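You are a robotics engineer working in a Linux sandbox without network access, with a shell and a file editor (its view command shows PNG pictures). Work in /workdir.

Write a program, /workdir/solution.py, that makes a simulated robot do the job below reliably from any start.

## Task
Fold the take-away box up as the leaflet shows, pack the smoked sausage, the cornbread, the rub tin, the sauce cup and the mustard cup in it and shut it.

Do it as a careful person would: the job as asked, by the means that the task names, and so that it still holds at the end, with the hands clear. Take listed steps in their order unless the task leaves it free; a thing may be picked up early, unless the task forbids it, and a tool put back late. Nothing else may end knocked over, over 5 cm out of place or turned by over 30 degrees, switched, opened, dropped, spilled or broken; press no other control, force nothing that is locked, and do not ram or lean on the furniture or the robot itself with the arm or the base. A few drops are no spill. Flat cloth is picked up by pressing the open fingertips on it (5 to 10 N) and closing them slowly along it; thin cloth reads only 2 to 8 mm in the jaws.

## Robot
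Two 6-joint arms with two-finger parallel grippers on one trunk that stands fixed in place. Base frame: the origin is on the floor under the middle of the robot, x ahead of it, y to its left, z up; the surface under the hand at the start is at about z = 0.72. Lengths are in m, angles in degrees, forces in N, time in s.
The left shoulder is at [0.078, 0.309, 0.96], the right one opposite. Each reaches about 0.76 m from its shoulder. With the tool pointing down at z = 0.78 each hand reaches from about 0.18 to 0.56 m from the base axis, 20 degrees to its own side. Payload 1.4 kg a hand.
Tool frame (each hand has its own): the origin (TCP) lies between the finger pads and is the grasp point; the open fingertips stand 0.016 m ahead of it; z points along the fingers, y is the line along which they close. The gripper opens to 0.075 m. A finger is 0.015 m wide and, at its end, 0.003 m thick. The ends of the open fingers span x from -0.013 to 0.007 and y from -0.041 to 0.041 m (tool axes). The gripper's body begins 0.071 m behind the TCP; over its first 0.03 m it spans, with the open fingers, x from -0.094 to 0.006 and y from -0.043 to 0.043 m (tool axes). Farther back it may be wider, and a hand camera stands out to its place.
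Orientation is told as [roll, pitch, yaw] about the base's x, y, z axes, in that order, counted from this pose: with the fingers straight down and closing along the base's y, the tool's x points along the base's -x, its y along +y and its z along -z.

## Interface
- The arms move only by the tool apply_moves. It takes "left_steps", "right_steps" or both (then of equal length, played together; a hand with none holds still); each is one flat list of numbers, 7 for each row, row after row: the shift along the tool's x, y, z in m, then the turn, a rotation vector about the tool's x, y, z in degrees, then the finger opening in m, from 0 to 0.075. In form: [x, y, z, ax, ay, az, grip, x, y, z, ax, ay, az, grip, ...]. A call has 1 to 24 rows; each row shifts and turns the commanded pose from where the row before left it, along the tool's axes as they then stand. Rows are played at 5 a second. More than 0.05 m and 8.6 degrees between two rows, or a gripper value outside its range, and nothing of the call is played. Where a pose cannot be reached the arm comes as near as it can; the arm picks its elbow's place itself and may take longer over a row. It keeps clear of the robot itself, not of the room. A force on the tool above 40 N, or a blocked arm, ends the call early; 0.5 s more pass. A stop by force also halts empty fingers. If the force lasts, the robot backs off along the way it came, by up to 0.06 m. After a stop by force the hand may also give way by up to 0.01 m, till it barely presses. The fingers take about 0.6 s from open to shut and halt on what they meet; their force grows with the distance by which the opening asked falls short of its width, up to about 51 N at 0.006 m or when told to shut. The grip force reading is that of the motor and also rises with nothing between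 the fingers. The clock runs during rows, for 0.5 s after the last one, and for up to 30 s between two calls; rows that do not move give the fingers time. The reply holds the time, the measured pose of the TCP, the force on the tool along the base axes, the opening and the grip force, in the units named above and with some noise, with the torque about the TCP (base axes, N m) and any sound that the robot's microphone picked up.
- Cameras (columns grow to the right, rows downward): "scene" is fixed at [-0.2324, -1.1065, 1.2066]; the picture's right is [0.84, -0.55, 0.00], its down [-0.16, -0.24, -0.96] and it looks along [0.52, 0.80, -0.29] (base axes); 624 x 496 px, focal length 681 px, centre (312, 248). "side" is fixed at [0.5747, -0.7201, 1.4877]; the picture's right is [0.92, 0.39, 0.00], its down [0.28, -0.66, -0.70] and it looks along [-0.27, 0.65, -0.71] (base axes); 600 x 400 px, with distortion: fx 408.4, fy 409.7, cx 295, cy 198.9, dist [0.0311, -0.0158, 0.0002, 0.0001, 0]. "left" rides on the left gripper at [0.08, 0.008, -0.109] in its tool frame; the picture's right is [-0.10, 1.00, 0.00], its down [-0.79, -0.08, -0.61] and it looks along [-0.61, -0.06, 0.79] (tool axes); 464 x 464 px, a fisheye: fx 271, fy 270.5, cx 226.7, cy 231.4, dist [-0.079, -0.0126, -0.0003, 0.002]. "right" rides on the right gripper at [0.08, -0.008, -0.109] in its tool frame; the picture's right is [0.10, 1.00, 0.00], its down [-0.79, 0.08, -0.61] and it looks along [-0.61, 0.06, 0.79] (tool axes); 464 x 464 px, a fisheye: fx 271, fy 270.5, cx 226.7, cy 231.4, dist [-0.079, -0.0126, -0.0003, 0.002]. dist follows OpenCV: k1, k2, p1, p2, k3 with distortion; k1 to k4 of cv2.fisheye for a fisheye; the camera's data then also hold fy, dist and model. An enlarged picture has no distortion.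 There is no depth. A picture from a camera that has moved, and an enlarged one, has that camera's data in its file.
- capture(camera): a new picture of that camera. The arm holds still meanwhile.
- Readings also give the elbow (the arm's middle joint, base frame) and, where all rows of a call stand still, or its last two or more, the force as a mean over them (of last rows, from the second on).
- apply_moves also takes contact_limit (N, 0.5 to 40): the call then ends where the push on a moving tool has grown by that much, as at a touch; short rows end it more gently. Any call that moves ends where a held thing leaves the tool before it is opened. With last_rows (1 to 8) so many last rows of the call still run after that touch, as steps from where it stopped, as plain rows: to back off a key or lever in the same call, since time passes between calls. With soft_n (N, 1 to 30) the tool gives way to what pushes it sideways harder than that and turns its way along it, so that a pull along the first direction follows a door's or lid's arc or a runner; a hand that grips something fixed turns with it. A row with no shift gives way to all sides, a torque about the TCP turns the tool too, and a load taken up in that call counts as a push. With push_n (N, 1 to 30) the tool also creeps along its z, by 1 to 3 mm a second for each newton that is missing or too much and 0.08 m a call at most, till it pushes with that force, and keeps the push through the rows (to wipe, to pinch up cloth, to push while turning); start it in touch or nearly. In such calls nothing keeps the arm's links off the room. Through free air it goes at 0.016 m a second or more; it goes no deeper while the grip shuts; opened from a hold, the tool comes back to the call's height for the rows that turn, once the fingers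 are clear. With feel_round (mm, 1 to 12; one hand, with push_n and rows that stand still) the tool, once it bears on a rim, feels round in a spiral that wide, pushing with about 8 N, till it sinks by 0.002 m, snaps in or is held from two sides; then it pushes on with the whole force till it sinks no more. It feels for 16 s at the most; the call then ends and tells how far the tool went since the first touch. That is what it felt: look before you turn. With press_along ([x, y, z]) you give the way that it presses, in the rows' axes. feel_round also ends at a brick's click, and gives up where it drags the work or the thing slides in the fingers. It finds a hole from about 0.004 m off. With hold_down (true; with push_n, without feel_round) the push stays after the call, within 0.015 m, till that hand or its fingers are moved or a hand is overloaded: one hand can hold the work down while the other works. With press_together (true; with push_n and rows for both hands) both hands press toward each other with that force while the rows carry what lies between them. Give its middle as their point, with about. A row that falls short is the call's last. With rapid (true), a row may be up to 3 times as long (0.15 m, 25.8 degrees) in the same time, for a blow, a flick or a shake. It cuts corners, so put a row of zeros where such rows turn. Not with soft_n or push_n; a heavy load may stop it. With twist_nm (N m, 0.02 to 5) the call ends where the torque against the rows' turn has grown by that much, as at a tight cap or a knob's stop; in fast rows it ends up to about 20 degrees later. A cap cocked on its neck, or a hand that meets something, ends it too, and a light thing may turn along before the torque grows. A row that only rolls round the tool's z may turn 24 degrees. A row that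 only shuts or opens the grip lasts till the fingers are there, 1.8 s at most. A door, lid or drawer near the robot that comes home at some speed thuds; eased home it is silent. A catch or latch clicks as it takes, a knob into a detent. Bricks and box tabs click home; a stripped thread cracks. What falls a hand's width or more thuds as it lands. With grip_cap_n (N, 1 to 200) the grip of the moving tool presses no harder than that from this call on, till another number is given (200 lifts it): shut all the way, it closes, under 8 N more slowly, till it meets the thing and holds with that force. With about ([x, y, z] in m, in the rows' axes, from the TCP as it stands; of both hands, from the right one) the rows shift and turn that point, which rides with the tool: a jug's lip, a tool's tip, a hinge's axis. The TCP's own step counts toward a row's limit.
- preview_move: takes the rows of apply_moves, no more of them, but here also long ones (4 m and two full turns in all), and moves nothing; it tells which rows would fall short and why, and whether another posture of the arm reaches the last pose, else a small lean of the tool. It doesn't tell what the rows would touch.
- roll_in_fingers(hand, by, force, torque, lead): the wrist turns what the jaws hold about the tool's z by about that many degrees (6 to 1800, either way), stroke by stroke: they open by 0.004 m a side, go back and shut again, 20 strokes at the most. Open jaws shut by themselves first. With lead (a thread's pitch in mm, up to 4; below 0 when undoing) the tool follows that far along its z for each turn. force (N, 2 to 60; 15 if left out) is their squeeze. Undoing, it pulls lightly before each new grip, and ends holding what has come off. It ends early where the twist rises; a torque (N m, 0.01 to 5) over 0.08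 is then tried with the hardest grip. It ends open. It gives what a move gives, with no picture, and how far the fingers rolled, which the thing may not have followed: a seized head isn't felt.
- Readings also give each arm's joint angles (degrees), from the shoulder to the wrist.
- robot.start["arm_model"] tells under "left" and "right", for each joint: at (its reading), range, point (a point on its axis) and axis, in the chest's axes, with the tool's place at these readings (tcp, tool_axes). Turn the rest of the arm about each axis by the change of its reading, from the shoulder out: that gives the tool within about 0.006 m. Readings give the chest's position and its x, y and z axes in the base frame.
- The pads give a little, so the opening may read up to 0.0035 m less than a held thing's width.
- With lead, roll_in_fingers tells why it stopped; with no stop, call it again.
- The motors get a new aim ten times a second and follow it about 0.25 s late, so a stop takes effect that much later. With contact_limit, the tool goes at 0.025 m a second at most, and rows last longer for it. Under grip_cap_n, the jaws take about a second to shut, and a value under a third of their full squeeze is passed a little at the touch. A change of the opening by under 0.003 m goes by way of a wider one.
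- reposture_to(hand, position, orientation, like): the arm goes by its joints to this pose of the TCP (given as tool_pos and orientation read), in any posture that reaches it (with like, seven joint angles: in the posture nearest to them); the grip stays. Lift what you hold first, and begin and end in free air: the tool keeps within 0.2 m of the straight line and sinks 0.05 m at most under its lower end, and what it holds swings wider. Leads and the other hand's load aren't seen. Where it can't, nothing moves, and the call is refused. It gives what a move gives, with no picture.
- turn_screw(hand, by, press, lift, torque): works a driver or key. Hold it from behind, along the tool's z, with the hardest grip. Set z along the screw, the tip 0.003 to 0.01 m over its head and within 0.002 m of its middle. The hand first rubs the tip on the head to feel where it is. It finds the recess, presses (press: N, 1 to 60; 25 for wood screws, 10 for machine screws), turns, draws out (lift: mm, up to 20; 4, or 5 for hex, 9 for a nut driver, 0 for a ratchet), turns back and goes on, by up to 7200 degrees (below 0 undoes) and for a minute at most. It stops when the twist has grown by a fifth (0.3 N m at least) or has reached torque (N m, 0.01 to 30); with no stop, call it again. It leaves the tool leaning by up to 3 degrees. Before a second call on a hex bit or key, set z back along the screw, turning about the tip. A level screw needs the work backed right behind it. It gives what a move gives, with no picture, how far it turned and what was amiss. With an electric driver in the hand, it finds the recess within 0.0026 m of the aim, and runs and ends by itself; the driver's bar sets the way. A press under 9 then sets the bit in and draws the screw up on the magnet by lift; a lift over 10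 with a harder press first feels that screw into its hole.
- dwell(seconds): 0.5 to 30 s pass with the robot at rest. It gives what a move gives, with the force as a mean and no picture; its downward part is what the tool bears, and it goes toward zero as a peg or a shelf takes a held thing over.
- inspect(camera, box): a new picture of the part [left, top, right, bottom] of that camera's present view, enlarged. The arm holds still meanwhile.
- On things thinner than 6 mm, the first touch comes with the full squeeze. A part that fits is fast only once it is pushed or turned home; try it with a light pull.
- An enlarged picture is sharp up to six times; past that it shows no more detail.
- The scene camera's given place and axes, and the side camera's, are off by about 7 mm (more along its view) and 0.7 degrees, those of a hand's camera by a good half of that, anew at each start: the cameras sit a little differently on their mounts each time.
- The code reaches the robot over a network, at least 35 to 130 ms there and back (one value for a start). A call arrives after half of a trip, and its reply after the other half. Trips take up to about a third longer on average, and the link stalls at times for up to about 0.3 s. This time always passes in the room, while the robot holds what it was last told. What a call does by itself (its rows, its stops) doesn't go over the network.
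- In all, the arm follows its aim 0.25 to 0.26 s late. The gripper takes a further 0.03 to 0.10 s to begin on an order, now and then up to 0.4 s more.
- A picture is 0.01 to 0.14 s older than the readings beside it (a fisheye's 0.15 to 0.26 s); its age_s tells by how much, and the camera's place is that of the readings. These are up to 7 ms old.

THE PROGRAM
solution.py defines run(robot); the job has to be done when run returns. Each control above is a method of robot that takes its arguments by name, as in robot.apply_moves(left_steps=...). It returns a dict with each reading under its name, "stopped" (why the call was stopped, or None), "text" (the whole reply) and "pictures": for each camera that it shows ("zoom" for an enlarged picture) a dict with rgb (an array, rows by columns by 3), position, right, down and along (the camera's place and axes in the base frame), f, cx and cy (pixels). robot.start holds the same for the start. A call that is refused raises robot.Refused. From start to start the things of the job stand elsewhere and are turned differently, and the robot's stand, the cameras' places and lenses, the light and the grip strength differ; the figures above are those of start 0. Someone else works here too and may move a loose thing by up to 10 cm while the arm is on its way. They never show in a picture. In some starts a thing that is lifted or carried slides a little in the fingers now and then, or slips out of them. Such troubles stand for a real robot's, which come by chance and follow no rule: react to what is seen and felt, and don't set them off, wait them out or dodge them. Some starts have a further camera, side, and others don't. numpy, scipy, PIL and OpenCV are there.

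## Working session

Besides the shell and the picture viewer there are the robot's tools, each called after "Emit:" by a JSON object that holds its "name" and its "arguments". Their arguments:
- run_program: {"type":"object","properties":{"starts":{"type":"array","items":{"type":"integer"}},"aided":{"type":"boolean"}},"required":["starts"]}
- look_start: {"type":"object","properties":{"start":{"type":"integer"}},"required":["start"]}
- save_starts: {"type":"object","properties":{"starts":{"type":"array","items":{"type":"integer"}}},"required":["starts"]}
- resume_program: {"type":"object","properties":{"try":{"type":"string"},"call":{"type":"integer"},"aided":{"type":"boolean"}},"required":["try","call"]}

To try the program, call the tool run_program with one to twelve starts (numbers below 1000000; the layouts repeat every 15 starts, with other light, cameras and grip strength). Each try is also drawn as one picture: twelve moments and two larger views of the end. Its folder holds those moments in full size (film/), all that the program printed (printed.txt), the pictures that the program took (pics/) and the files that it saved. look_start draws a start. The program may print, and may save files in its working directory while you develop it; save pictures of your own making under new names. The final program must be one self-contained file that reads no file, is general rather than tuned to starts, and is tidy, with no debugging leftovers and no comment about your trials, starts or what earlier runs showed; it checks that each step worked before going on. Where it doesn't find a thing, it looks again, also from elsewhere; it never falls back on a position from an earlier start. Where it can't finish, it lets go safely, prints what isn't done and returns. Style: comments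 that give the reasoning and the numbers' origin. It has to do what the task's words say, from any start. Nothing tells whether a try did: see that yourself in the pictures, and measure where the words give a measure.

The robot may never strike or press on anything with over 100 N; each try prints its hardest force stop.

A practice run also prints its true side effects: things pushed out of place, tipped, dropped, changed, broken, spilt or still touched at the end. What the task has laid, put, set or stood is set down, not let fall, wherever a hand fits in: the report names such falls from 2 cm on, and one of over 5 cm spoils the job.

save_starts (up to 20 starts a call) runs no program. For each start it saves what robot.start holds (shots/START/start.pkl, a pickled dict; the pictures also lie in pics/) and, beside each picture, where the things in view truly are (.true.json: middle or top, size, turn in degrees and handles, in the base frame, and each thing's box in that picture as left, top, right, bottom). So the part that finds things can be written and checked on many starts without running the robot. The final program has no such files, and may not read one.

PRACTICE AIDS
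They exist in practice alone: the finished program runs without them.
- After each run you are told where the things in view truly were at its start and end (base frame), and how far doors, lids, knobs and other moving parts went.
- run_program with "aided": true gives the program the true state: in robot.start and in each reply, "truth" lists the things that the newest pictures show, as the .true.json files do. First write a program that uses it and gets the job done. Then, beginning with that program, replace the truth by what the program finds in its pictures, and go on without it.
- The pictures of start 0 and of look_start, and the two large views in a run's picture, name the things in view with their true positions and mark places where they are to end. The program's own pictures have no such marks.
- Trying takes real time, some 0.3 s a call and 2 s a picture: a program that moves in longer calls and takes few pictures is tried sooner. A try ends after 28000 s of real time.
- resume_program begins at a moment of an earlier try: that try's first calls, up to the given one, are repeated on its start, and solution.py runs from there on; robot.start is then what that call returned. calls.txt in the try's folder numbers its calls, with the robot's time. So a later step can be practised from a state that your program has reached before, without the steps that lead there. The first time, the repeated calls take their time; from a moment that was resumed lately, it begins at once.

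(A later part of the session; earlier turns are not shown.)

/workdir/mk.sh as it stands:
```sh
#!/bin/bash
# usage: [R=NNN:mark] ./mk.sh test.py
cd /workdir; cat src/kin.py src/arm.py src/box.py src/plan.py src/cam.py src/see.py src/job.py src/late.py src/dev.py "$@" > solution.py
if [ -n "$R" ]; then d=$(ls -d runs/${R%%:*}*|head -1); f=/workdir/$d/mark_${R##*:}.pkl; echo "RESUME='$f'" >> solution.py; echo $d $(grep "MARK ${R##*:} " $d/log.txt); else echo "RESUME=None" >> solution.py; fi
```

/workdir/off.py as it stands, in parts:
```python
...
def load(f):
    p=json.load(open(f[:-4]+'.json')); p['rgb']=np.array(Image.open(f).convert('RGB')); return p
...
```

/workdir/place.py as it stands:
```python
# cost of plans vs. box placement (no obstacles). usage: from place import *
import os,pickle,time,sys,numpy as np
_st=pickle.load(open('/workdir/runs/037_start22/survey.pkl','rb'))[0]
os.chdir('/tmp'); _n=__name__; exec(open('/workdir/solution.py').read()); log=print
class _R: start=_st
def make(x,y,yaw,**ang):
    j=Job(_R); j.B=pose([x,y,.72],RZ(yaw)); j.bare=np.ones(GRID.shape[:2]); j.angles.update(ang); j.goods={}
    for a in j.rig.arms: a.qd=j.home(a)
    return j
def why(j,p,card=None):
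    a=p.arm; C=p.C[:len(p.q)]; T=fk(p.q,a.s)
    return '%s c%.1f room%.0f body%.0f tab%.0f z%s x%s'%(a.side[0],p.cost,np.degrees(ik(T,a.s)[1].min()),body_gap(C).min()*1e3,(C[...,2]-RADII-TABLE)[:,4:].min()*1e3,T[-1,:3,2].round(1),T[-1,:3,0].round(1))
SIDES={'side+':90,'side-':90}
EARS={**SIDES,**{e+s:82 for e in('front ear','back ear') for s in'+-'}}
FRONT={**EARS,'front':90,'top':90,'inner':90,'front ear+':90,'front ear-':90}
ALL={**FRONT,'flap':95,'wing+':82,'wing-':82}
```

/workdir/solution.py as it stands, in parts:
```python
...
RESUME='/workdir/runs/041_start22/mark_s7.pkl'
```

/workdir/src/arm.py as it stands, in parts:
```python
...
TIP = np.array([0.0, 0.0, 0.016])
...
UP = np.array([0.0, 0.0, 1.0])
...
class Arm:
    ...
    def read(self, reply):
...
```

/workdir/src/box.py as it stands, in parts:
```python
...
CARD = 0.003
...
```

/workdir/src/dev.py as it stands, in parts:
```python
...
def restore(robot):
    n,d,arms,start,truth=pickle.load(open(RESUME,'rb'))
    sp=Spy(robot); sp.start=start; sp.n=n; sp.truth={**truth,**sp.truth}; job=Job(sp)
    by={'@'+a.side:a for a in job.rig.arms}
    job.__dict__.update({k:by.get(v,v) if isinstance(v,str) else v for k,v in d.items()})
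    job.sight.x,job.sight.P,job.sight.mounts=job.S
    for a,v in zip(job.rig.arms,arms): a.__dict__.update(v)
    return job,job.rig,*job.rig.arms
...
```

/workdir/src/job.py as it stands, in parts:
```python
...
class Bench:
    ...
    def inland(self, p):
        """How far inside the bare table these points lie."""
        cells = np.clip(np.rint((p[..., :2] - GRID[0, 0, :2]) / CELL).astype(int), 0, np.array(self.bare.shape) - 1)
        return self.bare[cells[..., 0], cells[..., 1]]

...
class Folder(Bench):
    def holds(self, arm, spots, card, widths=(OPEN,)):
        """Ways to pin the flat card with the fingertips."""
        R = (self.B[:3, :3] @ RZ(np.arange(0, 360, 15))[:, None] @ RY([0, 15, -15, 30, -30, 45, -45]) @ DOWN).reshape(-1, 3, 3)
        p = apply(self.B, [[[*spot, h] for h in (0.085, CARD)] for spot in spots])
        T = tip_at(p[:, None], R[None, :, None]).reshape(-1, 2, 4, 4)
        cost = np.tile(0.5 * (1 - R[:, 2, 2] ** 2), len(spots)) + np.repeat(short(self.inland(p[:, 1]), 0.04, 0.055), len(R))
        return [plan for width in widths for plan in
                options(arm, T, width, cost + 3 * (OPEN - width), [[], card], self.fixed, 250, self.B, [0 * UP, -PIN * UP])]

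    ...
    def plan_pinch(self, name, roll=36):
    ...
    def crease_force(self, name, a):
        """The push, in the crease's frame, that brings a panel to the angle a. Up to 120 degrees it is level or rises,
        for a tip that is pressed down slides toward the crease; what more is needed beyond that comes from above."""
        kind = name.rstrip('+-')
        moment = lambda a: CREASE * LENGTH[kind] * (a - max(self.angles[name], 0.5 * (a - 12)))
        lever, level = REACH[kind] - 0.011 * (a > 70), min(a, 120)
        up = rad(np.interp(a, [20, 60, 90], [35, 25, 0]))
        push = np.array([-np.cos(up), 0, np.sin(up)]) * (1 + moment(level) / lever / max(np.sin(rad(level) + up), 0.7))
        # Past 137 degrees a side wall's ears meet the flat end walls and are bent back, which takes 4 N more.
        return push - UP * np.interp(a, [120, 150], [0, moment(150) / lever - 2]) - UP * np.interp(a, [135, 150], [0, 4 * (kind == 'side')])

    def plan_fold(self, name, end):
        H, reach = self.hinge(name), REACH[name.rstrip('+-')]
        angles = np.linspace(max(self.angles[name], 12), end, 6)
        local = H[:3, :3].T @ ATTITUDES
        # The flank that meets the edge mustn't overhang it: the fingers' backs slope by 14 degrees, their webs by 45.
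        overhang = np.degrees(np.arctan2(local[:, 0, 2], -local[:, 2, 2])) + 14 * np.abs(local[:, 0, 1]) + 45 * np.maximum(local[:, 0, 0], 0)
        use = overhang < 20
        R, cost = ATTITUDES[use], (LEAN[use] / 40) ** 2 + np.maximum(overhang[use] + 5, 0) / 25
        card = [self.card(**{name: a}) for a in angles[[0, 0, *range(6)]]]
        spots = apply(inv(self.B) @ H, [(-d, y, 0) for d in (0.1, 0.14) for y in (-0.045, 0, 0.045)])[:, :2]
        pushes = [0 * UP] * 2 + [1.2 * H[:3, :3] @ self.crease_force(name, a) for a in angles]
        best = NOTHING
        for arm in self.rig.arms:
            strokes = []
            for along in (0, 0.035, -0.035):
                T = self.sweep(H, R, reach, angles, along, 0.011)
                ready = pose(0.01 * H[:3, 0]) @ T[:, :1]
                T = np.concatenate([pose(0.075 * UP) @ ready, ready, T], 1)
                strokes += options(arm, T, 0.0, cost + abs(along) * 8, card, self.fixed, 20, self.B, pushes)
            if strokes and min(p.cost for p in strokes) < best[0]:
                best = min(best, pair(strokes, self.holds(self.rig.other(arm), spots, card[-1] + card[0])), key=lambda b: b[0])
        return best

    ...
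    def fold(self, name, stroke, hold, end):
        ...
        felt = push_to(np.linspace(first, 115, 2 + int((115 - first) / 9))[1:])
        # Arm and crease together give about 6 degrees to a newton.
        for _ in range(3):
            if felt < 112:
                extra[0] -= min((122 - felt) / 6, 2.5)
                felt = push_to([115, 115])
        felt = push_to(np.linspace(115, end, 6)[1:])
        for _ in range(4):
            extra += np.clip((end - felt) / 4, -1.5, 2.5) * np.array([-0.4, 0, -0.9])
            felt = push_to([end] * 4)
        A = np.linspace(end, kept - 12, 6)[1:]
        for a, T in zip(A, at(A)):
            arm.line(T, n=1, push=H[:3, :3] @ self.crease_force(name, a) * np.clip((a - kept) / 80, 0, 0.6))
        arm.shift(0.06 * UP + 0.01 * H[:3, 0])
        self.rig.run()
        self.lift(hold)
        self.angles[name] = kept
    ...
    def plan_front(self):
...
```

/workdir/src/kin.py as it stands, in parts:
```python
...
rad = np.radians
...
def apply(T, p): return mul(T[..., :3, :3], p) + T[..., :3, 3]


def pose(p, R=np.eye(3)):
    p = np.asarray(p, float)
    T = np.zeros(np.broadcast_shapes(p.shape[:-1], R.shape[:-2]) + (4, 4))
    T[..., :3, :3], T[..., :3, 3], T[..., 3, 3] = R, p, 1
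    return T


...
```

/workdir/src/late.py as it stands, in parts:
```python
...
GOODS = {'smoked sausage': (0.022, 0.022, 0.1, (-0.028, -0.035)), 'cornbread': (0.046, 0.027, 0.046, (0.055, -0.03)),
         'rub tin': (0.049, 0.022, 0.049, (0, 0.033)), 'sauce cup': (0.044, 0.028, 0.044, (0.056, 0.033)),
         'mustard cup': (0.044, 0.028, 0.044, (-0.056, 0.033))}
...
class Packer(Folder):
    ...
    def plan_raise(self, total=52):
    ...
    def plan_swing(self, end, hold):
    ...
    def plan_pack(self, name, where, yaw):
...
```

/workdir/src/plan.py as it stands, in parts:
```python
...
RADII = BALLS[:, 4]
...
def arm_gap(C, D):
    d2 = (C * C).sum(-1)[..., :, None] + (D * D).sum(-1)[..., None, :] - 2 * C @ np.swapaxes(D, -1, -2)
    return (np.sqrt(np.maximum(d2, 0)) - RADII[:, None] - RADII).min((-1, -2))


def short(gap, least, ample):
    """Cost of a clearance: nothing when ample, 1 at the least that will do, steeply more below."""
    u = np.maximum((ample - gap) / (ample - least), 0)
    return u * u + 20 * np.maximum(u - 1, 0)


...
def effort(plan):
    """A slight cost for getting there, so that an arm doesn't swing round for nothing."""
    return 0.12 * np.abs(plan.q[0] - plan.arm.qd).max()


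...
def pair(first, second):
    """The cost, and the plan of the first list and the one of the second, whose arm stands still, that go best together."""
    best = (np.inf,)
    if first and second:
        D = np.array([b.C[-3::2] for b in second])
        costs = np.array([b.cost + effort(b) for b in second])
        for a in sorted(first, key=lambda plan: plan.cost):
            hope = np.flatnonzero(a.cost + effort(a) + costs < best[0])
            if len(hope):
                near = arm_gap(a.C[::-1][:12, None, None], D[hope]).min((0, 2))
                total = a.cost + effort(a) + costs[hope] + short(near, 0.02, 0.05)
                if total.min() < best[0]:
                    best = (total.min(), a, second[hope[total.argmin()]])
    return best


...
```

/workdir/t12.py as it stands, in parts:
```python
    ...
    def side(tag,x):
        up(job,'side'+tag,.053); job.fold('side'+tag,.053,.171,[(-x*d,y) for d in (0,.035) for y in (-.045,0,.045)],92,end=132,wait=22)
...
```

```bash
cd /workdir && python3 - <<'E'
def sub(f,a,b,n=1):
    s=open(f).read(); assert a in s,(f,a); open(f,'w').write(s.replace(a,b,n))
J='src/job.py'; P='src/plan.py'
sub(J,"""        push = np.array([-np.cos(up), 0, np.sin(up)]) * (1 + moment(level) / lever / max(np.sin(rad(level) + up), 0.7))
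        # Past 137 degrees a side wall's ears meet the flat end walls and are bent back, which takes 4 N more.
        return push - UP * np.interp(a, [120, 150], [0, moment(150) / lever - 2]) - UP * np.interp(a, [135, 150], [0, 4 * (kind == 'side')])
""","""        push = np.array([-np.cos(up), 0, np.sin(up)]) * (1 + moment(level) / lever / max(np.sin(rad(level) + up), 0.7))
        # Past 137 degrees a side wall's ears meet the flat end walls and are bent back, which takes 3 N more.
        down = np.interp(a, [120, 150], [0, moment(150) / lever - 1]) + np.interp(a, [135, 150], [0, 3 * (kind == 'side')])
        return push * np.interp(a, [130, 150], [1, 0.55]) - down * UP
""")
sub(J,"[1.2 * H[:3, :3] @ self.crease_force(name, a) for a in angles]","[1.1 * H[:3, :3] @ self.crease_force(name, a) for a in angles]")
sub(J,"np.array([-0.4, 0, -0.9])","np.array([-0.3, 0, -0.95])")
sub(P,"""            hope = np.flatnonzero(a.cost + effort(a) + costs < best[0])
            if len(hope):
                near = arm_gap(a.C[::-1][:12, None, None], D[hope]).min((0, 2))
                total = a.cost + effort(a) + costs[hope] + short(near, 0.02, 0.05)
                if total.min() < best[0]:
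                    best = (total.min(), a, second[hope[total.argmin()]])
""","""            hope = np.flatnonzero(a.cost + effort(a) + costs < best[0])
            # The last pose is mostly the nearest, so it sorts out most pairs at little cost.
            for C, keep in ((a.C[-1:], 10), (a.C, 1)):
                total = a.cost + effort(a) + costs[hope] + short(arm_gap(C[:, None, None], D[hope]).min((0, 2)), 0.02, 0.05)
                hope = hope[np.argsort(total)[:keep]]
            if len(hope) and total.min() < best[0]:
                best = (total.min(), a, second[hope[0]])
""")
sub(P,"""    d2 = (C * C)""","""    C, D = np.float32(C), np.float32(D)
    d2 = (C * C)""")
sub(P,"- RADII[:, None] - RADII).min((-1, -2))","- np.float32(RADII[:, None] + RADII)).min((-1, -2))")
E
R=041_start22:s7 ./mk.sh t14.py; cat > tmp/p2.py <<'E'
import sys; sys.path.insert(0,'/workdir')
from place import *
ST={'side-':({'side+':90},154),'side+':({},154),'flap':(FRONT,160),'wing+':({**FRONT,'flap':95},140),'wing-':({**FRONT,'flap':95},140)}
for name in sys.argv[1:]:
  ang,end=ST[name]; t=time.time(); print(name,'rows x; cols y -.05 .05 .15 each yaw 155 180 205')
  for x in (.33,.38,.43,.48):
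    o=[]
    for y in (-.05,.05,.15):
      for yaw in (155,180,205):
        p=make(x,y,yaw,**ang).plan_pinch(name); b=make(x,y,yaw,**{**ang,name:18}).plan_fold(name,end)
        o.append('%2.0f+%4.1f%s'%(min(p[0],99),min(b[0],99),b[1].arm.side[0] if len(b)>1 else '-'))
      o.append('|')
    print(x,*o,flush=True)
  print('%.1f s each'%((time.time()-t)/36))
E
export OMP_NUM_THREADS=1; (python3 tmp/p2.py side- side+ > tmp/o1.txt &  python3 tmp/p2.py flap wing+ wing- > tmp/o2.txt; wait); cat tmp/o1.txt tmp/o2.txt; python3 - <<'E'
import json,glob
for i in range(15):
    T={}
    for f in glob.glob('/workdir/shots/%d/pics/*.true.json'%i):
        d=json.load(open(f)); d=d if isinstance(d,list) else d.get('things',d)
        for t in d: T[t['name']]=t
    g=lambda n:'%s %.2f,%.2f,%4.0f'%(n[:6],*T[n]['centre'][:2],T[n]['yaw']) if n in T else n[:6]+' ?'
    print(i,*[g(n) for n in('take-away box','leaflet','serving board','sauce board')],sep=' | ')
E
```

```text
runs/041_start22 MARK s7 266
side- rows x; cols y -.05 .05 .15 each yaw 155 180 205
0.33  0+ 1.0r  0+ 1.7r  0+ 0.8l |  0+ 0.8r  0+ 1.3l  0+ 0.9l |  0+ 1.2r  0+ 1.4l  0+ 1.3l |
0.38  0+ 1.0r  0+ 2.9r  0+ 1.3l |  0+ 1.1r  0+ 2.6l  0+ 0.9l |  0+ 2.5r  0+ 2.3l  0+ 1.1l |
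0.43  0+ 1.7r  1+99.0-  1+ 2.5l |  1+ 2.4r  1+13.2l  0+ 1.5l |  2+15.9r  0+ 4.4l  0+ 2.7l |
0.48  1+ 4.5r 99+99.0-  2+14.0l |  2+14.0r 99+99.0-  1+ 4.5l | 99+33.9r 99+99.0-  1+ 6.1l |
0.4 s each
side+ rows x; cols y -.05 .05 .15 each yaw 155 180 205
0.33  2+29.2l 43+71.0l  2+29.9r |  2+28.3l 43+71.0r  2+29.9r |  2+28.0l 43+66.0l  2+31.8r |
0.38  0+ 2.8l  0+33.4r  0+ 2.0r |  0+ 2.0l  0+33.6r  0+ 2.8r |  0+ 2.1l  0+31.1l  0+ 3.0r |
0.43  0+ 1.4l  0+ 2.3l  0+ 1.1r |  0+ 1.1l  0+ 2.3r  0+ 1.5r |  0+ 1.4l  0+ 2.5r  0+ 1.6r |
0.48  0+ 1.3l  1+ 1.3l  1+ 1.1r |  1+ 1.1l  1+ 1.3r  0+ 1.2r |  1+ 2.3l  0+ 1.1r  0+ 1.1r |
1.5 s each
flap rows x; cols y -.05 .05 .15 each yaw 155 180 205
0.33 12+ 3.6r  0+ 2.4r  0+10.7r | 12+ 2.8r  0+ 0.8r  0+ 1.4r | 12+ 2.8r  0+ 0.7r  0+ 0.7r |
0.38  0+ 1.2r  0+ 6.5r  0+28.1r |  1+ 1.0r  0+ 1.0r  0+ 2.1r |  1+ 1.1r  0+ 0.8r  0+ 1.0r |
0.43  0+ 1.2r  0+15.4r  0+33.1r |  0+ 0.7r  0+ 1.3r  0+ 5.7r |  0+ 0.8r  0+ 0.9r  0+ 1.8r |
0.48  0+ 2.1r  0+23.8r  1+99.0- |  0+ 0.7r  0+ 2.3r  1+22.1r |  0+ 0.8r  0+ 1.2r  1+ 3.2r |
0.7 s each
wing+ rows x; cols y -.05 .05 .15 each yaw 155 180 205
0.33 65+79.2l 29+68.8l  0+18.9l | 64+79.2l 29+61.3r  0+ 2.1r | 64+79.5l 29+66.3l  1+ 1.6r |
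0.38 47+70.4l  0+20.8l  0+ 3.6l | 47+62.4l  0+20.8l  1+ 1.8l | 47+61.8l  0+20.8l  1+ 2.1r |
0.43  1+37.8l  0+ 2.8l  1+ 7.8l |  1+38.1l  0+ 2.5l 99+ 2.8l |  1+38.1l  0+ 2.5l 22+ 4.1l |
0.48  0+ 2.9l  1+ 1.7l 99+22.7l |  0+ 3.0l  1+ 1.3l 99+ 7.2l |  0+ 2.9l  1+ 1.3l 27+ 9.3l |
1.3 s each
wing- rows x; cols y -.05 .05 .15 each yaw 155 180 205
0.33  0+ 9.3r  0+ 6.5r  0+22.3r |  0+ 3.2r  0+ 1.9r 26+ 2.8l |  0+ 2.5r  0+ 1.4r  1+ 2.1l |
0.38  0+ 2.3r  0+20.9r  9+99.0- |  0+ 1.6r  0+ 2.2r 99+45.1l |  0+ 1.3r  0+ 2.7r 22+ 6.2l |
0.43  0+ 2.2r  0+27.2r 99+99.0- |  0+ 1.0r  0+ 4.9r 99+99.0- |  0+ 0.8r  1+ 4.3r 99+99.0- |
0.48  0+ 6.4r 99+99.0- 99+99.0- |  0+ 1.2r 99+99.0- 99+99.0- |  0+ 1.0r 99+99.0- 99+99.0- |
0.4 s each
0 | take-a 0.47,0.02, 153 | leafle ? | servin 0.57,0.37,  16 | sauce  0.38,-0.41,  91
1 | take-a 0.48,-0.01,-180 | leafle ? | servin 0.52,0.40, 116 | sauce  0.41,-0.44, -93
2 | take-a 0.48,-0.03, 171 | leafle ? | servin 0.55,0.38,  60 | sauce  ?
3 | take-a 0.50,-0.13,   7 | leafle ? | servin 0.43,0.38, 128 | sauce  0.48,-0.42, -87
4 | take-a 0.34,0.02,-167 | leafle ? | servin ? | sauce  ?
5 | take-a 0.45,-0.02,-175 | leafle ? | servin ? | sauce  0.42,-0.44, -97
6 | take-a 0.41,0.09,-168 | leafle ? | servin ? | sauce  ?
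7 | take-a 0.42,-0.01,-179 | leafle ? | servin 0.31,0.31, 168 | sauce  0.45,-0.45, -91
8 | take-a 0.48,0.03,-174 | leafle ? | servin ? | sauce  0.47,-0.44, -91
9 | take-a 0.44,0.12, 175 | leafle ? | servin ? | sauce  0.52,-0.30,  87
10 | take-a 0.43,-0.00, 148 | leafle ? | servin 0.38,0.31,  98 | sauce  0.47,-0.42, -99
11 | take-a 0.56,0.17, 150 | leafle ? | servin 0.53,0.51,  81 | sauce  0.50,-0.28, -94
12 | take-a 0.43,0.05,-153 | leafle ? | servin ? | sauce  ?
13 | take-a 0.38,0.39,-145 | leafle ? | servin 0.18,0.64, 128 | sauce  ?
14 | take-a 0.46,0.07,-159 | leafle ? | servin 0.47,0.46, -62 | sauce  0.46,-0.36, -88
```

```bash
cd /workdir
cat > tmp/p3.py <<'E'
import sys; sys.path.insert(0,'/workdir')
from place import *
for x,y,yaw in ((.385,.1,180),(.42,.1,160),(.42,.05,180),(.42,0,180)):
    print(x,y,yaw)
    def show(w,j,b): print('  ',w,'%.1f'%b[0],*[why(j,p) for p in b[1:2]],*['hold %.1f'%p.cost for p in b[2:]])
    j=make(x,y,yaw,**EARS,inner=10,top=2); show('front',j,j.plan_front())
    j=make(x,y,yaw,**ALL); show('raise',j,j.plan_raise())
    j=make(x,y,yaw,**ALL,back=10,lid=10); show('swing',j,j.plan_swing((75,45),True))
    j=make(x,y,yaw,**ALL,back=42,lid=22); show('shut',j,j.plan_swing((90,90),False))
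    for n,w,a in (('smoked sausage',(.302,.27),-102),('cornbread',(.327,.388),168),('rub tin',(.532,-.447),0),('sauce cup',(.362,-.442),0),('mustard cup',(.447,-.445),0)):
        b=j.plan_pack(n,w,a); show(n,j,b); g=GOODS[n]; j.goods[n]=(j.B@pose([*g[3],CARD+g[1]/2]),np.array([g[2],g[0],g[1]])/2)
E
OMP_NUM_THREADS=1 python3 tmp/p3.py
```

```text
0.385 0.1 180
   front 2.2 l c0.1 room51 body92 tab23 z[ 0.2 -0.  -1. ] x[-1.   0.  -0.2] hold 1.1
   raise 2.4 r c1.2 room3 body63 tab35 z[ 0.5 -0.7 -0.5] x[-0.9 -0.4 -0.3] hold 1.0
   swing 3.6 r c2.5 room4 body166 tab49 z[-0.   0.4 -0.9] x[-0.3  0.9  0.4] hold 0.8
   shut 1.9 r c1.7 room24 body116 tab69 z[ 0.2  0.5 -0.8] x[-0.7  0.6  0.2]
   smoked sausage 1.0 l c0.8 room33 body75 tab29 z[ 0.   0.2 -1. ] x[-0.2 -1.  -0.2]
   cornbread 1.0 l c0.9 room43 body61 tab34 z[-0. -0. -1.] x[-1.   0.2  0. ]
   rub tin 0.4 r c0.3 room29 body239 tab29 z[ 0.2 -0.  -1. ] x[-1.  -0.  -0.2]
   sauce cup 0.3 r c0.2 room37 body94 tab35 z[ 0. -0. -1.] x[-1.  0. -0.]
   mustard cup 1.0 r c0.9 room62 body172 tab33 z[ 0.3 -0.3 -0.9] x[-0.6  0.6 -0.4]
0.42 0.1 160
   front 10.9 l c2.0 room45 body124 tab21 z[ 0.6 -0.2 -0.8] x[-0.8  0.3 -0.6] hold 0.4
   raise 59.1 l c1.1 room5 body26 tab37 z[-0.  -0.8 -0.5] x[-1.   0.1 -0.1] hold 1.2
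   swing 6.2 r c5.1 room3 body76 tab49 z[ 0.2  0.4 -0.9] x[-0.3  0.9  0.3] hold 0.8
   shut 2.0 r c1.9 room38 body89 tab66 z[ 0.3  0.7 -0.7] x[-0.9  0.3 -0.1]
   smoked sausage 1.0 l c0.8 room33 body75 tab29 z[ 0.   0.2 -1. ] x[-0.2 -1.  -0.2]
   cornbread 1.0 l c0.9 room43 body61 tab34 z[-0. -0. -1.] x[-1.   0.2  0. ]
   rub tin 0.4 r c0.3 room29 body254 tab29 z[ 0.2 -0.1 -1. ] x[-0.8  0.5 -0.2]
   sauce cup 0.3 r c0.2 room37 body106 tab35 z[ 0. -0. -1.] x[-0.9  0.5 -0. ]
   mustard cup 0.9 r c0.9 room62 body172 tab33 z[ 0.3 -0.3 -0.9] x[-0.6  0.6 -0.4]
0.42 0.05 180
   front 7.0 l c0.4 room47 body106 tab22 z[ 0.4 -0.  -0.9] x[-0.9  0.  -0.4] hold 0.4
   raise 1.4 r c0.2 room20 body98 tab35 z[ 0.5 -0.7 -0.5] x[-0.9 -0.4 -0.3] hold 0.8
   swing 2.8 r c1.7 room13 body201 tab49 z[ 0.   0.4 -0.9] x[-0.3  0.9  0.4] hold 0.8
   shut 1.9 r c1.7 room30 body150 tab69 z[ 0.2  0.5 -0.8] x[-0.7  0.6  0.2]
   smoked sausage 1.0 l c0.8 room33 body75 tab29 z[ 0.   0.2 -1. ] x[-0.2 -1.  -0.2]
   cornbread 1.0 l c0.9 room43 body61 tab34 z[-0. -0. -1.] x[-1.   0.2  0. ]
   rub tin 0.4 r c0.3 room29 body239 tab29 z[ 0.2 -0.  -1. ] x[-1.  -0.  -0.2]
   sauce cup 0.2 r c0.2 room37 body94 tab35 z[ 0. -0. -1.] x[-1.  0. -0.]
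   mustard cup 0.9 r c0.8 room62 body172 tab33 z[ 0.3 -0.3 -0.9] x[-0.6  0.6 -0.4]
0.42 0 180
   front 4.7 l c0.5 room49 body106 tab22 z[ 0.4 -0.  -0.9] x[-0.9  0.  -0.4] hold 0.4
   raise 1.3 r c0.2 room26 body98 tab35 z[ 0.5 -0.7 -0.5] x[-0.9 -0.4 -0.3] hold 0.8
   swing 2.8 r c1.7 room16 body186 tab49 z[ 0.2  0.4 -0.9] x[-0.3  0.9  0.3] hold 0.8
   shut 1.9 r c1.7 room35 body150 tab69 z[ 0.2  0.5 -0.8] x[-0.7  0.6  0.2]
   smoked sausage 1.0 l c0.8 room33 body75 tab29 z[ 0.   0.2 -1. ] x[-0.2 -1.  -0.2]
   cornbread 1.0 l c0.9 room43 body61 tab34 z[-0. -0. -1.] x[-1.   0.2  0. ]
   rub tin 0.4 r c0.3 room29 body239 tab29 z[ 0.2 -0.  -1. ] x[-1.  -0.  -0.2]
   sauce cup 0.2 r c0.2 room37 body94 tab35 z[ 0. -0. -1.] x[-1.  0. -0.]
   mustard cup 0.4 r c0.4 room44 body154 tab34 z[ 0.2  0.  -1. ] x[-1.  -0.  -0.2]
```

Emit:
{"name": "resume_program", "arguments": {"try": "runs/041_start22", "call": 266, "aided": true}}

```text
start 22: the program ran to its end; ended at 475 s after 32 calls; force stops 1, the hardest at 40 N; side effects: sampler is still touched; sampler inner is still touched; sampler back is still touched; picture: runs/042_start22/film.png
truly, at the start (base frame, m): take-away box middle [0.418, -0.008, 0.721], turned -179.0 degrees; smoked sausage middle [0.302, 0.27, 0.739], turned -102.0 degrees; take-away box inside top [0.418, -0.009, 0.723], turned -179.0 degrees; cornbread middle [0.327, 0.388, 0.741], turned 168.0 degrees; rub tin middle [0.532, -0.447, 0.739], turned -91.0 degrees; sauce cup middle [0.362, -0.442, 0.742], turned -91.0 degrees; mustard cup middle [0.447, -0.445, 0.742], turned -91.0 degrees; take-away box right front ear middle [0.287, 0.104, 0.721], turned to -0.0 degrees (shut 90.0, open 0.0); take-away box right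 side middle [0.289, -0.011, 0.721], turned to 0.0 degrees (shut 90.0, open 0.0); take-away box front wall middle [0.415, 0.108, 0.721], turned to -0.0 degrees (shut 90.0, open 0.0); take-away box wall top middle [0.414, 0.138, 0.721], turned to -0.0 degrees (shut 90.0, open 0.0); take-away box inner wall middle [0.414, 0.167, 0.721], turned to -0.0 degrees (shut 90.0, open 0.0); sauce board middle [0.447, -0.445, 0.724], turned -91.0 degrees; take-away box right back ear middle [0.292, -0.126, 0.721], turned to 0.0 degrees (shut 90.0, open 0.0); take-away box left front ear middle [0.543, 0.11, 0.721], turned to -0.0 degrees (shut 90.0, open 0.0); take-away box back wall middle [0.42, -0.123, 0.721], turned to -0.0 degrees (shut 90.0, open 0.0)
truly, at the end (base frame, m): take-away box middle [0.368, -0.002, 0.721], turned 177.0 degrees; smoked sausage middle [0.282, 0.283, 0.739], turned -109.0 degrees; take-away box inside top [0.368, -0.004, 0.723], turned 177.0 degrees; cornbread middle [0.322, 0.396, 0.741], turned 160.0 degrees; rub tin middle [0.532, -0.447, 0.739], turned -91.0 degrees; sauce cup middle [0.362, -0.442, 0.742], turned -91.0 degrees; mustard cup middle [0.447, -0.445, 0.742], turned -91.0 degrees; take-away box inner wall middle [0.371, 0.061, 0.793], turned to 44.1 degrees (shut 90.0, open 0.0); take-away box wall top middle [0.372, 0.085, 0.778], turned to 17.6 degrees (shut 90.0, open 0.0); take-away box left back ear middle [0.44, -0.098, 0.751], turned to 77.8 degrees (shut 90.0, open 0.0); take-away box back wall middle [0.362, -0.118, 0.721], turned to 0.1 degrees (shut 90.0, open 0.0); take-away box front wall middle [0.372, 0.086, 0.748], turned to 90.6 degrees (shut 90.0, open 0.0); take-away box left side middle [0.473, -0.008, 0.748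], turned to 82.9 degrees (shut 90.0, open 0.0); take-away box right front ear middle [0.297, 0.086, 0.751], turned to 91.4 degrees (shut 90.0, open 0.0); take-away box left front ear middle [0.448, 0.079, 0.751], turned to 91.5 degrees (shut 90.0, open 0.0); take-away box right back ear middle [0.288, -0.088, 0.751], turned to 82.9 degrees (shut 90.0, open 0.0)
truly, parts that move: take-away box right front ear turns from 90 (shut) to 0 (open) degrees: -0 at the start, -29.6 to 143.9 on the way, 91.4 at the end; take-away box right side turns from 90 (shut) to 0 (open) degrees: 0 at the start, 0 to 147.4 on the way, 86 at the end; take-away box front wall turns from 90 (shut) to 0 (open) degrees: -0 at the start, -0.2 to 90.6 on the way, 90.6 at the end; take-away box wall top turns from 90 (shut) to 0 (open) degrees: -0 at the start, -1.1 to 17.6 on the way, 17.6 at the end; take-away box inner wall turns from 90 (shut) to 0 (open) degrees: -0 at the start, -0.1 to 44.1 on the way, 44.1 at the end; take-away box right back ear turns from 90 (shut) to 0 (open) degrees: 0 at the start, -29.5 to 144 on the way, 82.9 at the end; take-away box left front ear turns from 90 (shut) to 0 (open) degrees: -0 at the start, -21.5 to 140.4 on the way, 91.5 at the end; take-away box back wall turns from 90 (shut) to 0 (open) degrees: -0 at the start, -1.1 to 0.1 on the way, 0.1 at the end
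```

```bash
cd /workdir; d=$(ls -d runs/* | tail -1); echo $d; cut -c1-190 $d/log.txt | grep -v '^  File\|^    ' | grep -v 'measure.*|  *$' | head -150
```

```text
runs/042_start22
PLAN pinch inner 1.72 [('l', 1.67)]
275 t437 closed l 3,-144,3/3,-202,1 e 3,-4,2 F -1,-0,16 w58 g6 |  | dB -1,-3 0
277 t444 shut l 4,-152,3/4,-201,0 e 0,-4,-0 F -0,-1,12 w49 g11 |  
278 t447 rolled l 2,-153,6/2,-192,33 e -1,-4,1 F 1,-0,16 w48 g11 | inner=32 top=6 
  look l 17 0.81 [-1.  3. -1.] [ 0.3 -0.4 -0.2]
283 t455 measure inner | inner=12 top=-1 side-=86 
PLAN front 9.47 [('l', 0.97), ('r', 0.41)]
  look l 11 1.00 [-7.  2. -1.] [ 0.1 -0.3 -1.1]
294 t469 ready l 4,-215,4 e 4,-3,-2 F -0,0,1 w0 g38 r -15,92,4/-34,20,4 e 6,-4,1 F -0,0,21 w75 g0 |  
295 t471 [25. 14. 20.] [-0.   4.3  1.1] l -2,-170,65 e -2,3,6 F 1,-3,-2 w0 g38 | inner=31 top=12 front=21 
296 t472 [55. 25. 28.] [ 0.   3.7 -0.5] l -4,-107,96/-5,-137,96 e -4,7,7 F 3,-4,2 w29 g0 | inner=43 top=17 front=54 side-=84 frontE+=84 frontE-=83 
297 t474 [80. 33. 33.] [ 0.   3.5 -2. ] l -5,-57,90/-5,-106,88 e -5,12,4 F 1,-2,2 w50 g0 | inner=38 top=15 front=90 side-=83 frontE+=91 frontE-=91 
n front
<run_path>.Trouble: a move fell short: left hand out of reach, approached as far as the arm can: row 2 (row 2: the arm would meet the other arm; short by 0.012 m and 1.0 degrees)
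```

```bash
cd /workdir && sed -i 's/self.fixed, 250, self.B, \[0 \* UP, -PIN/self.fixed, 700, self.B, [0 * UP, -PIN/' src/job.py && R=041_start22:s7 ./mk.sh t14.py && cat >> place.py <<'E'
def marked(f,**ang):
    global RESUME; RESUME=f; j=restore(_R)[0]; j.angles.update(ang); return j
E
cat > tmp/p4.py <<'E'
import sys; sys.path.insert(0,'/workdir')
from place import *
j=marked('/workdir/runs/041_start22/mark_s7.pkl',inner=12,top=-1)
for j in (j,make(.42,0,180,**EARS,inner=10,top=2),make(.42,.1,160,**EARS,inner=10,top=2),make(.42,.05,205,**EARS,inner=10,top=2)):
  t=time.time(); b=j.plan_front(); print(b[0],why(j,b[1]),why(j,b[2]),b[2].grip,apply(b[2].T[1],TIP).round(3),time.time()-t)
  print((arm_gap(b[1].C[:,None],b[2].C[-3::2])*1e3).round().T)
  print(j.inland(apply(j.B,[[0,.035,0],[.03,.06,0]])))
E
OMP_NUM_THREADS=1 python3 tmp/p4.py
```

```text
runs/041_start22 MARK s7 266Traceback (most recent call last):
  File "/workdir/tmp/p4.py", line 3, in <module>
    j=marked('/workdir/runs/041_start22/mark_s7.pkl',inner=12,top=-1)
  File "/workdir/place.py", line 18, in marked
    global RESUME; RESUME=f; j=restore(_R)[0]; j.angles.update(ang); return j
                               ~~~~~~~^^^^
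  File "<string>", line 1440, in restore
  File "<string>", line 1380, in __init__
AttributeError: type object '_R' has no attribute 'Refused'
```

View /workdir/runs/042_start22/film.png

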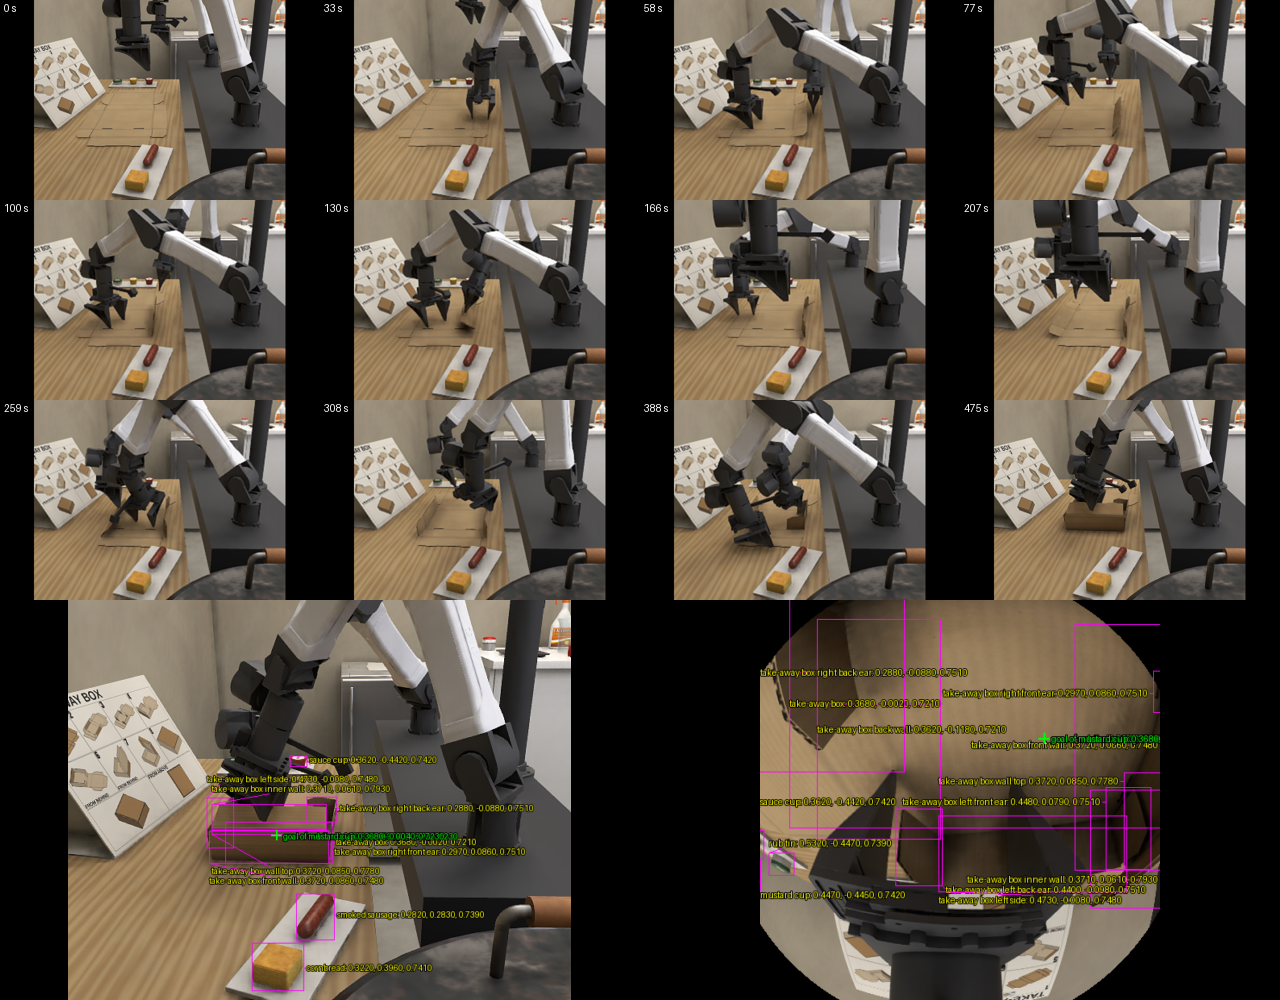

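```bash
cd /workdir && sed -i 's/class _R: start=_st/class _R: start=_st; Refused=KeyError/' place.py && OMP_NUM_THREADS=1 python3 tmp/p4.py
```

```text
10.304869640370722 l c0.8 room40 body60 tab22 z[ 0.4 -0.  -0.9] x[-0.9  0.  -0.4] r c0.3 room14 body141 tab19 z[-0.3  0.4 -0.9] x[ 0.6 -0.6 -0.5] 0.03 [0.    0.06  0.003] 0.643956184387207
[[156. 148. 140. 115.  86.  49.  22.  13.  14.  23. 156. 148. 134. 104.  79.  37.  15.  10.  16.  46.]
 [175. 159. 151. 134. 111.  67.  43.  38.  35.  39. 175. 159. 146. 124.  94.  50.  36.  32.  32.  57.]]
[0.17  0.135]
4.697205113539821 l c0.5 room49 body106 tab22 z[ 0.4 -0.  -0.9] x[-0.9  0.  -0.4] r c0.4 room42 body155 tab21 z[ 0.2 -0.1 -1. ] x[-0.9  0.3 -0.3] 0.075 [-0.03   0.06   0.003] 0.5450417995452881
[[146. 148. 140. 112.  67.  36.  24.  20.  26.  30. 146. 148. 133.  93.  55.  28.  19.  21.  18.  49.]
 [155. 153. 145. 115.  82.  46.  23.  16.  22.  32. 155. 153. 138. 102.  73.  35.  20.  22.  32.  51.]]
[1. 1.]
10.887603161589967 l c2.0 room45 body124 tab21 z[ 0.6 -0.2 -0.8] x[-0.8  0.3 -0.6] r c0.4 room38 body172 tab19 z[-0.2  0.5 -0.9] x[ 0.4 -0.8 -0.5] 0.03 [0.    0.06  0.003] 0.4233076572418213
[[158. 147. 139. 118.  90.  52.  26.  23.  17.  24. 158. 147. 131. 104.  79.  38.  15.  10.  13.  37.]
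 [186. 178. 170. 146. 116.  80.  54.  50.  51.  60. 186. 178. 163. 132. 105.  67.  49.  49.  48.  60.]]
[1. 1.]
10.908174661419034 l c4.2 room20 body16 tab21 z[ 0.5  0.2 -0.8] x[-0.7 -0.3 -0.6] r c0.4 room26 body175 tab21 z[ 0.3  0.  -1. ] x[-1.  -0.2 -0.3] 0.075 [-0.03   0.06   0.003] 0.8608336448669434
[[154. 150. 142. 112.  70.  36.  15.  13.  23.  35. 154. 150. 135. 103.  66.  33.  14.  18.  30.  57.]
 [166. 154. 145. 120.  86.  51.  28.  16.  16.  24. 166. 154. 140. 110.  71.  39.  25.  14.  21.  51.]]
[1. 1.]
```

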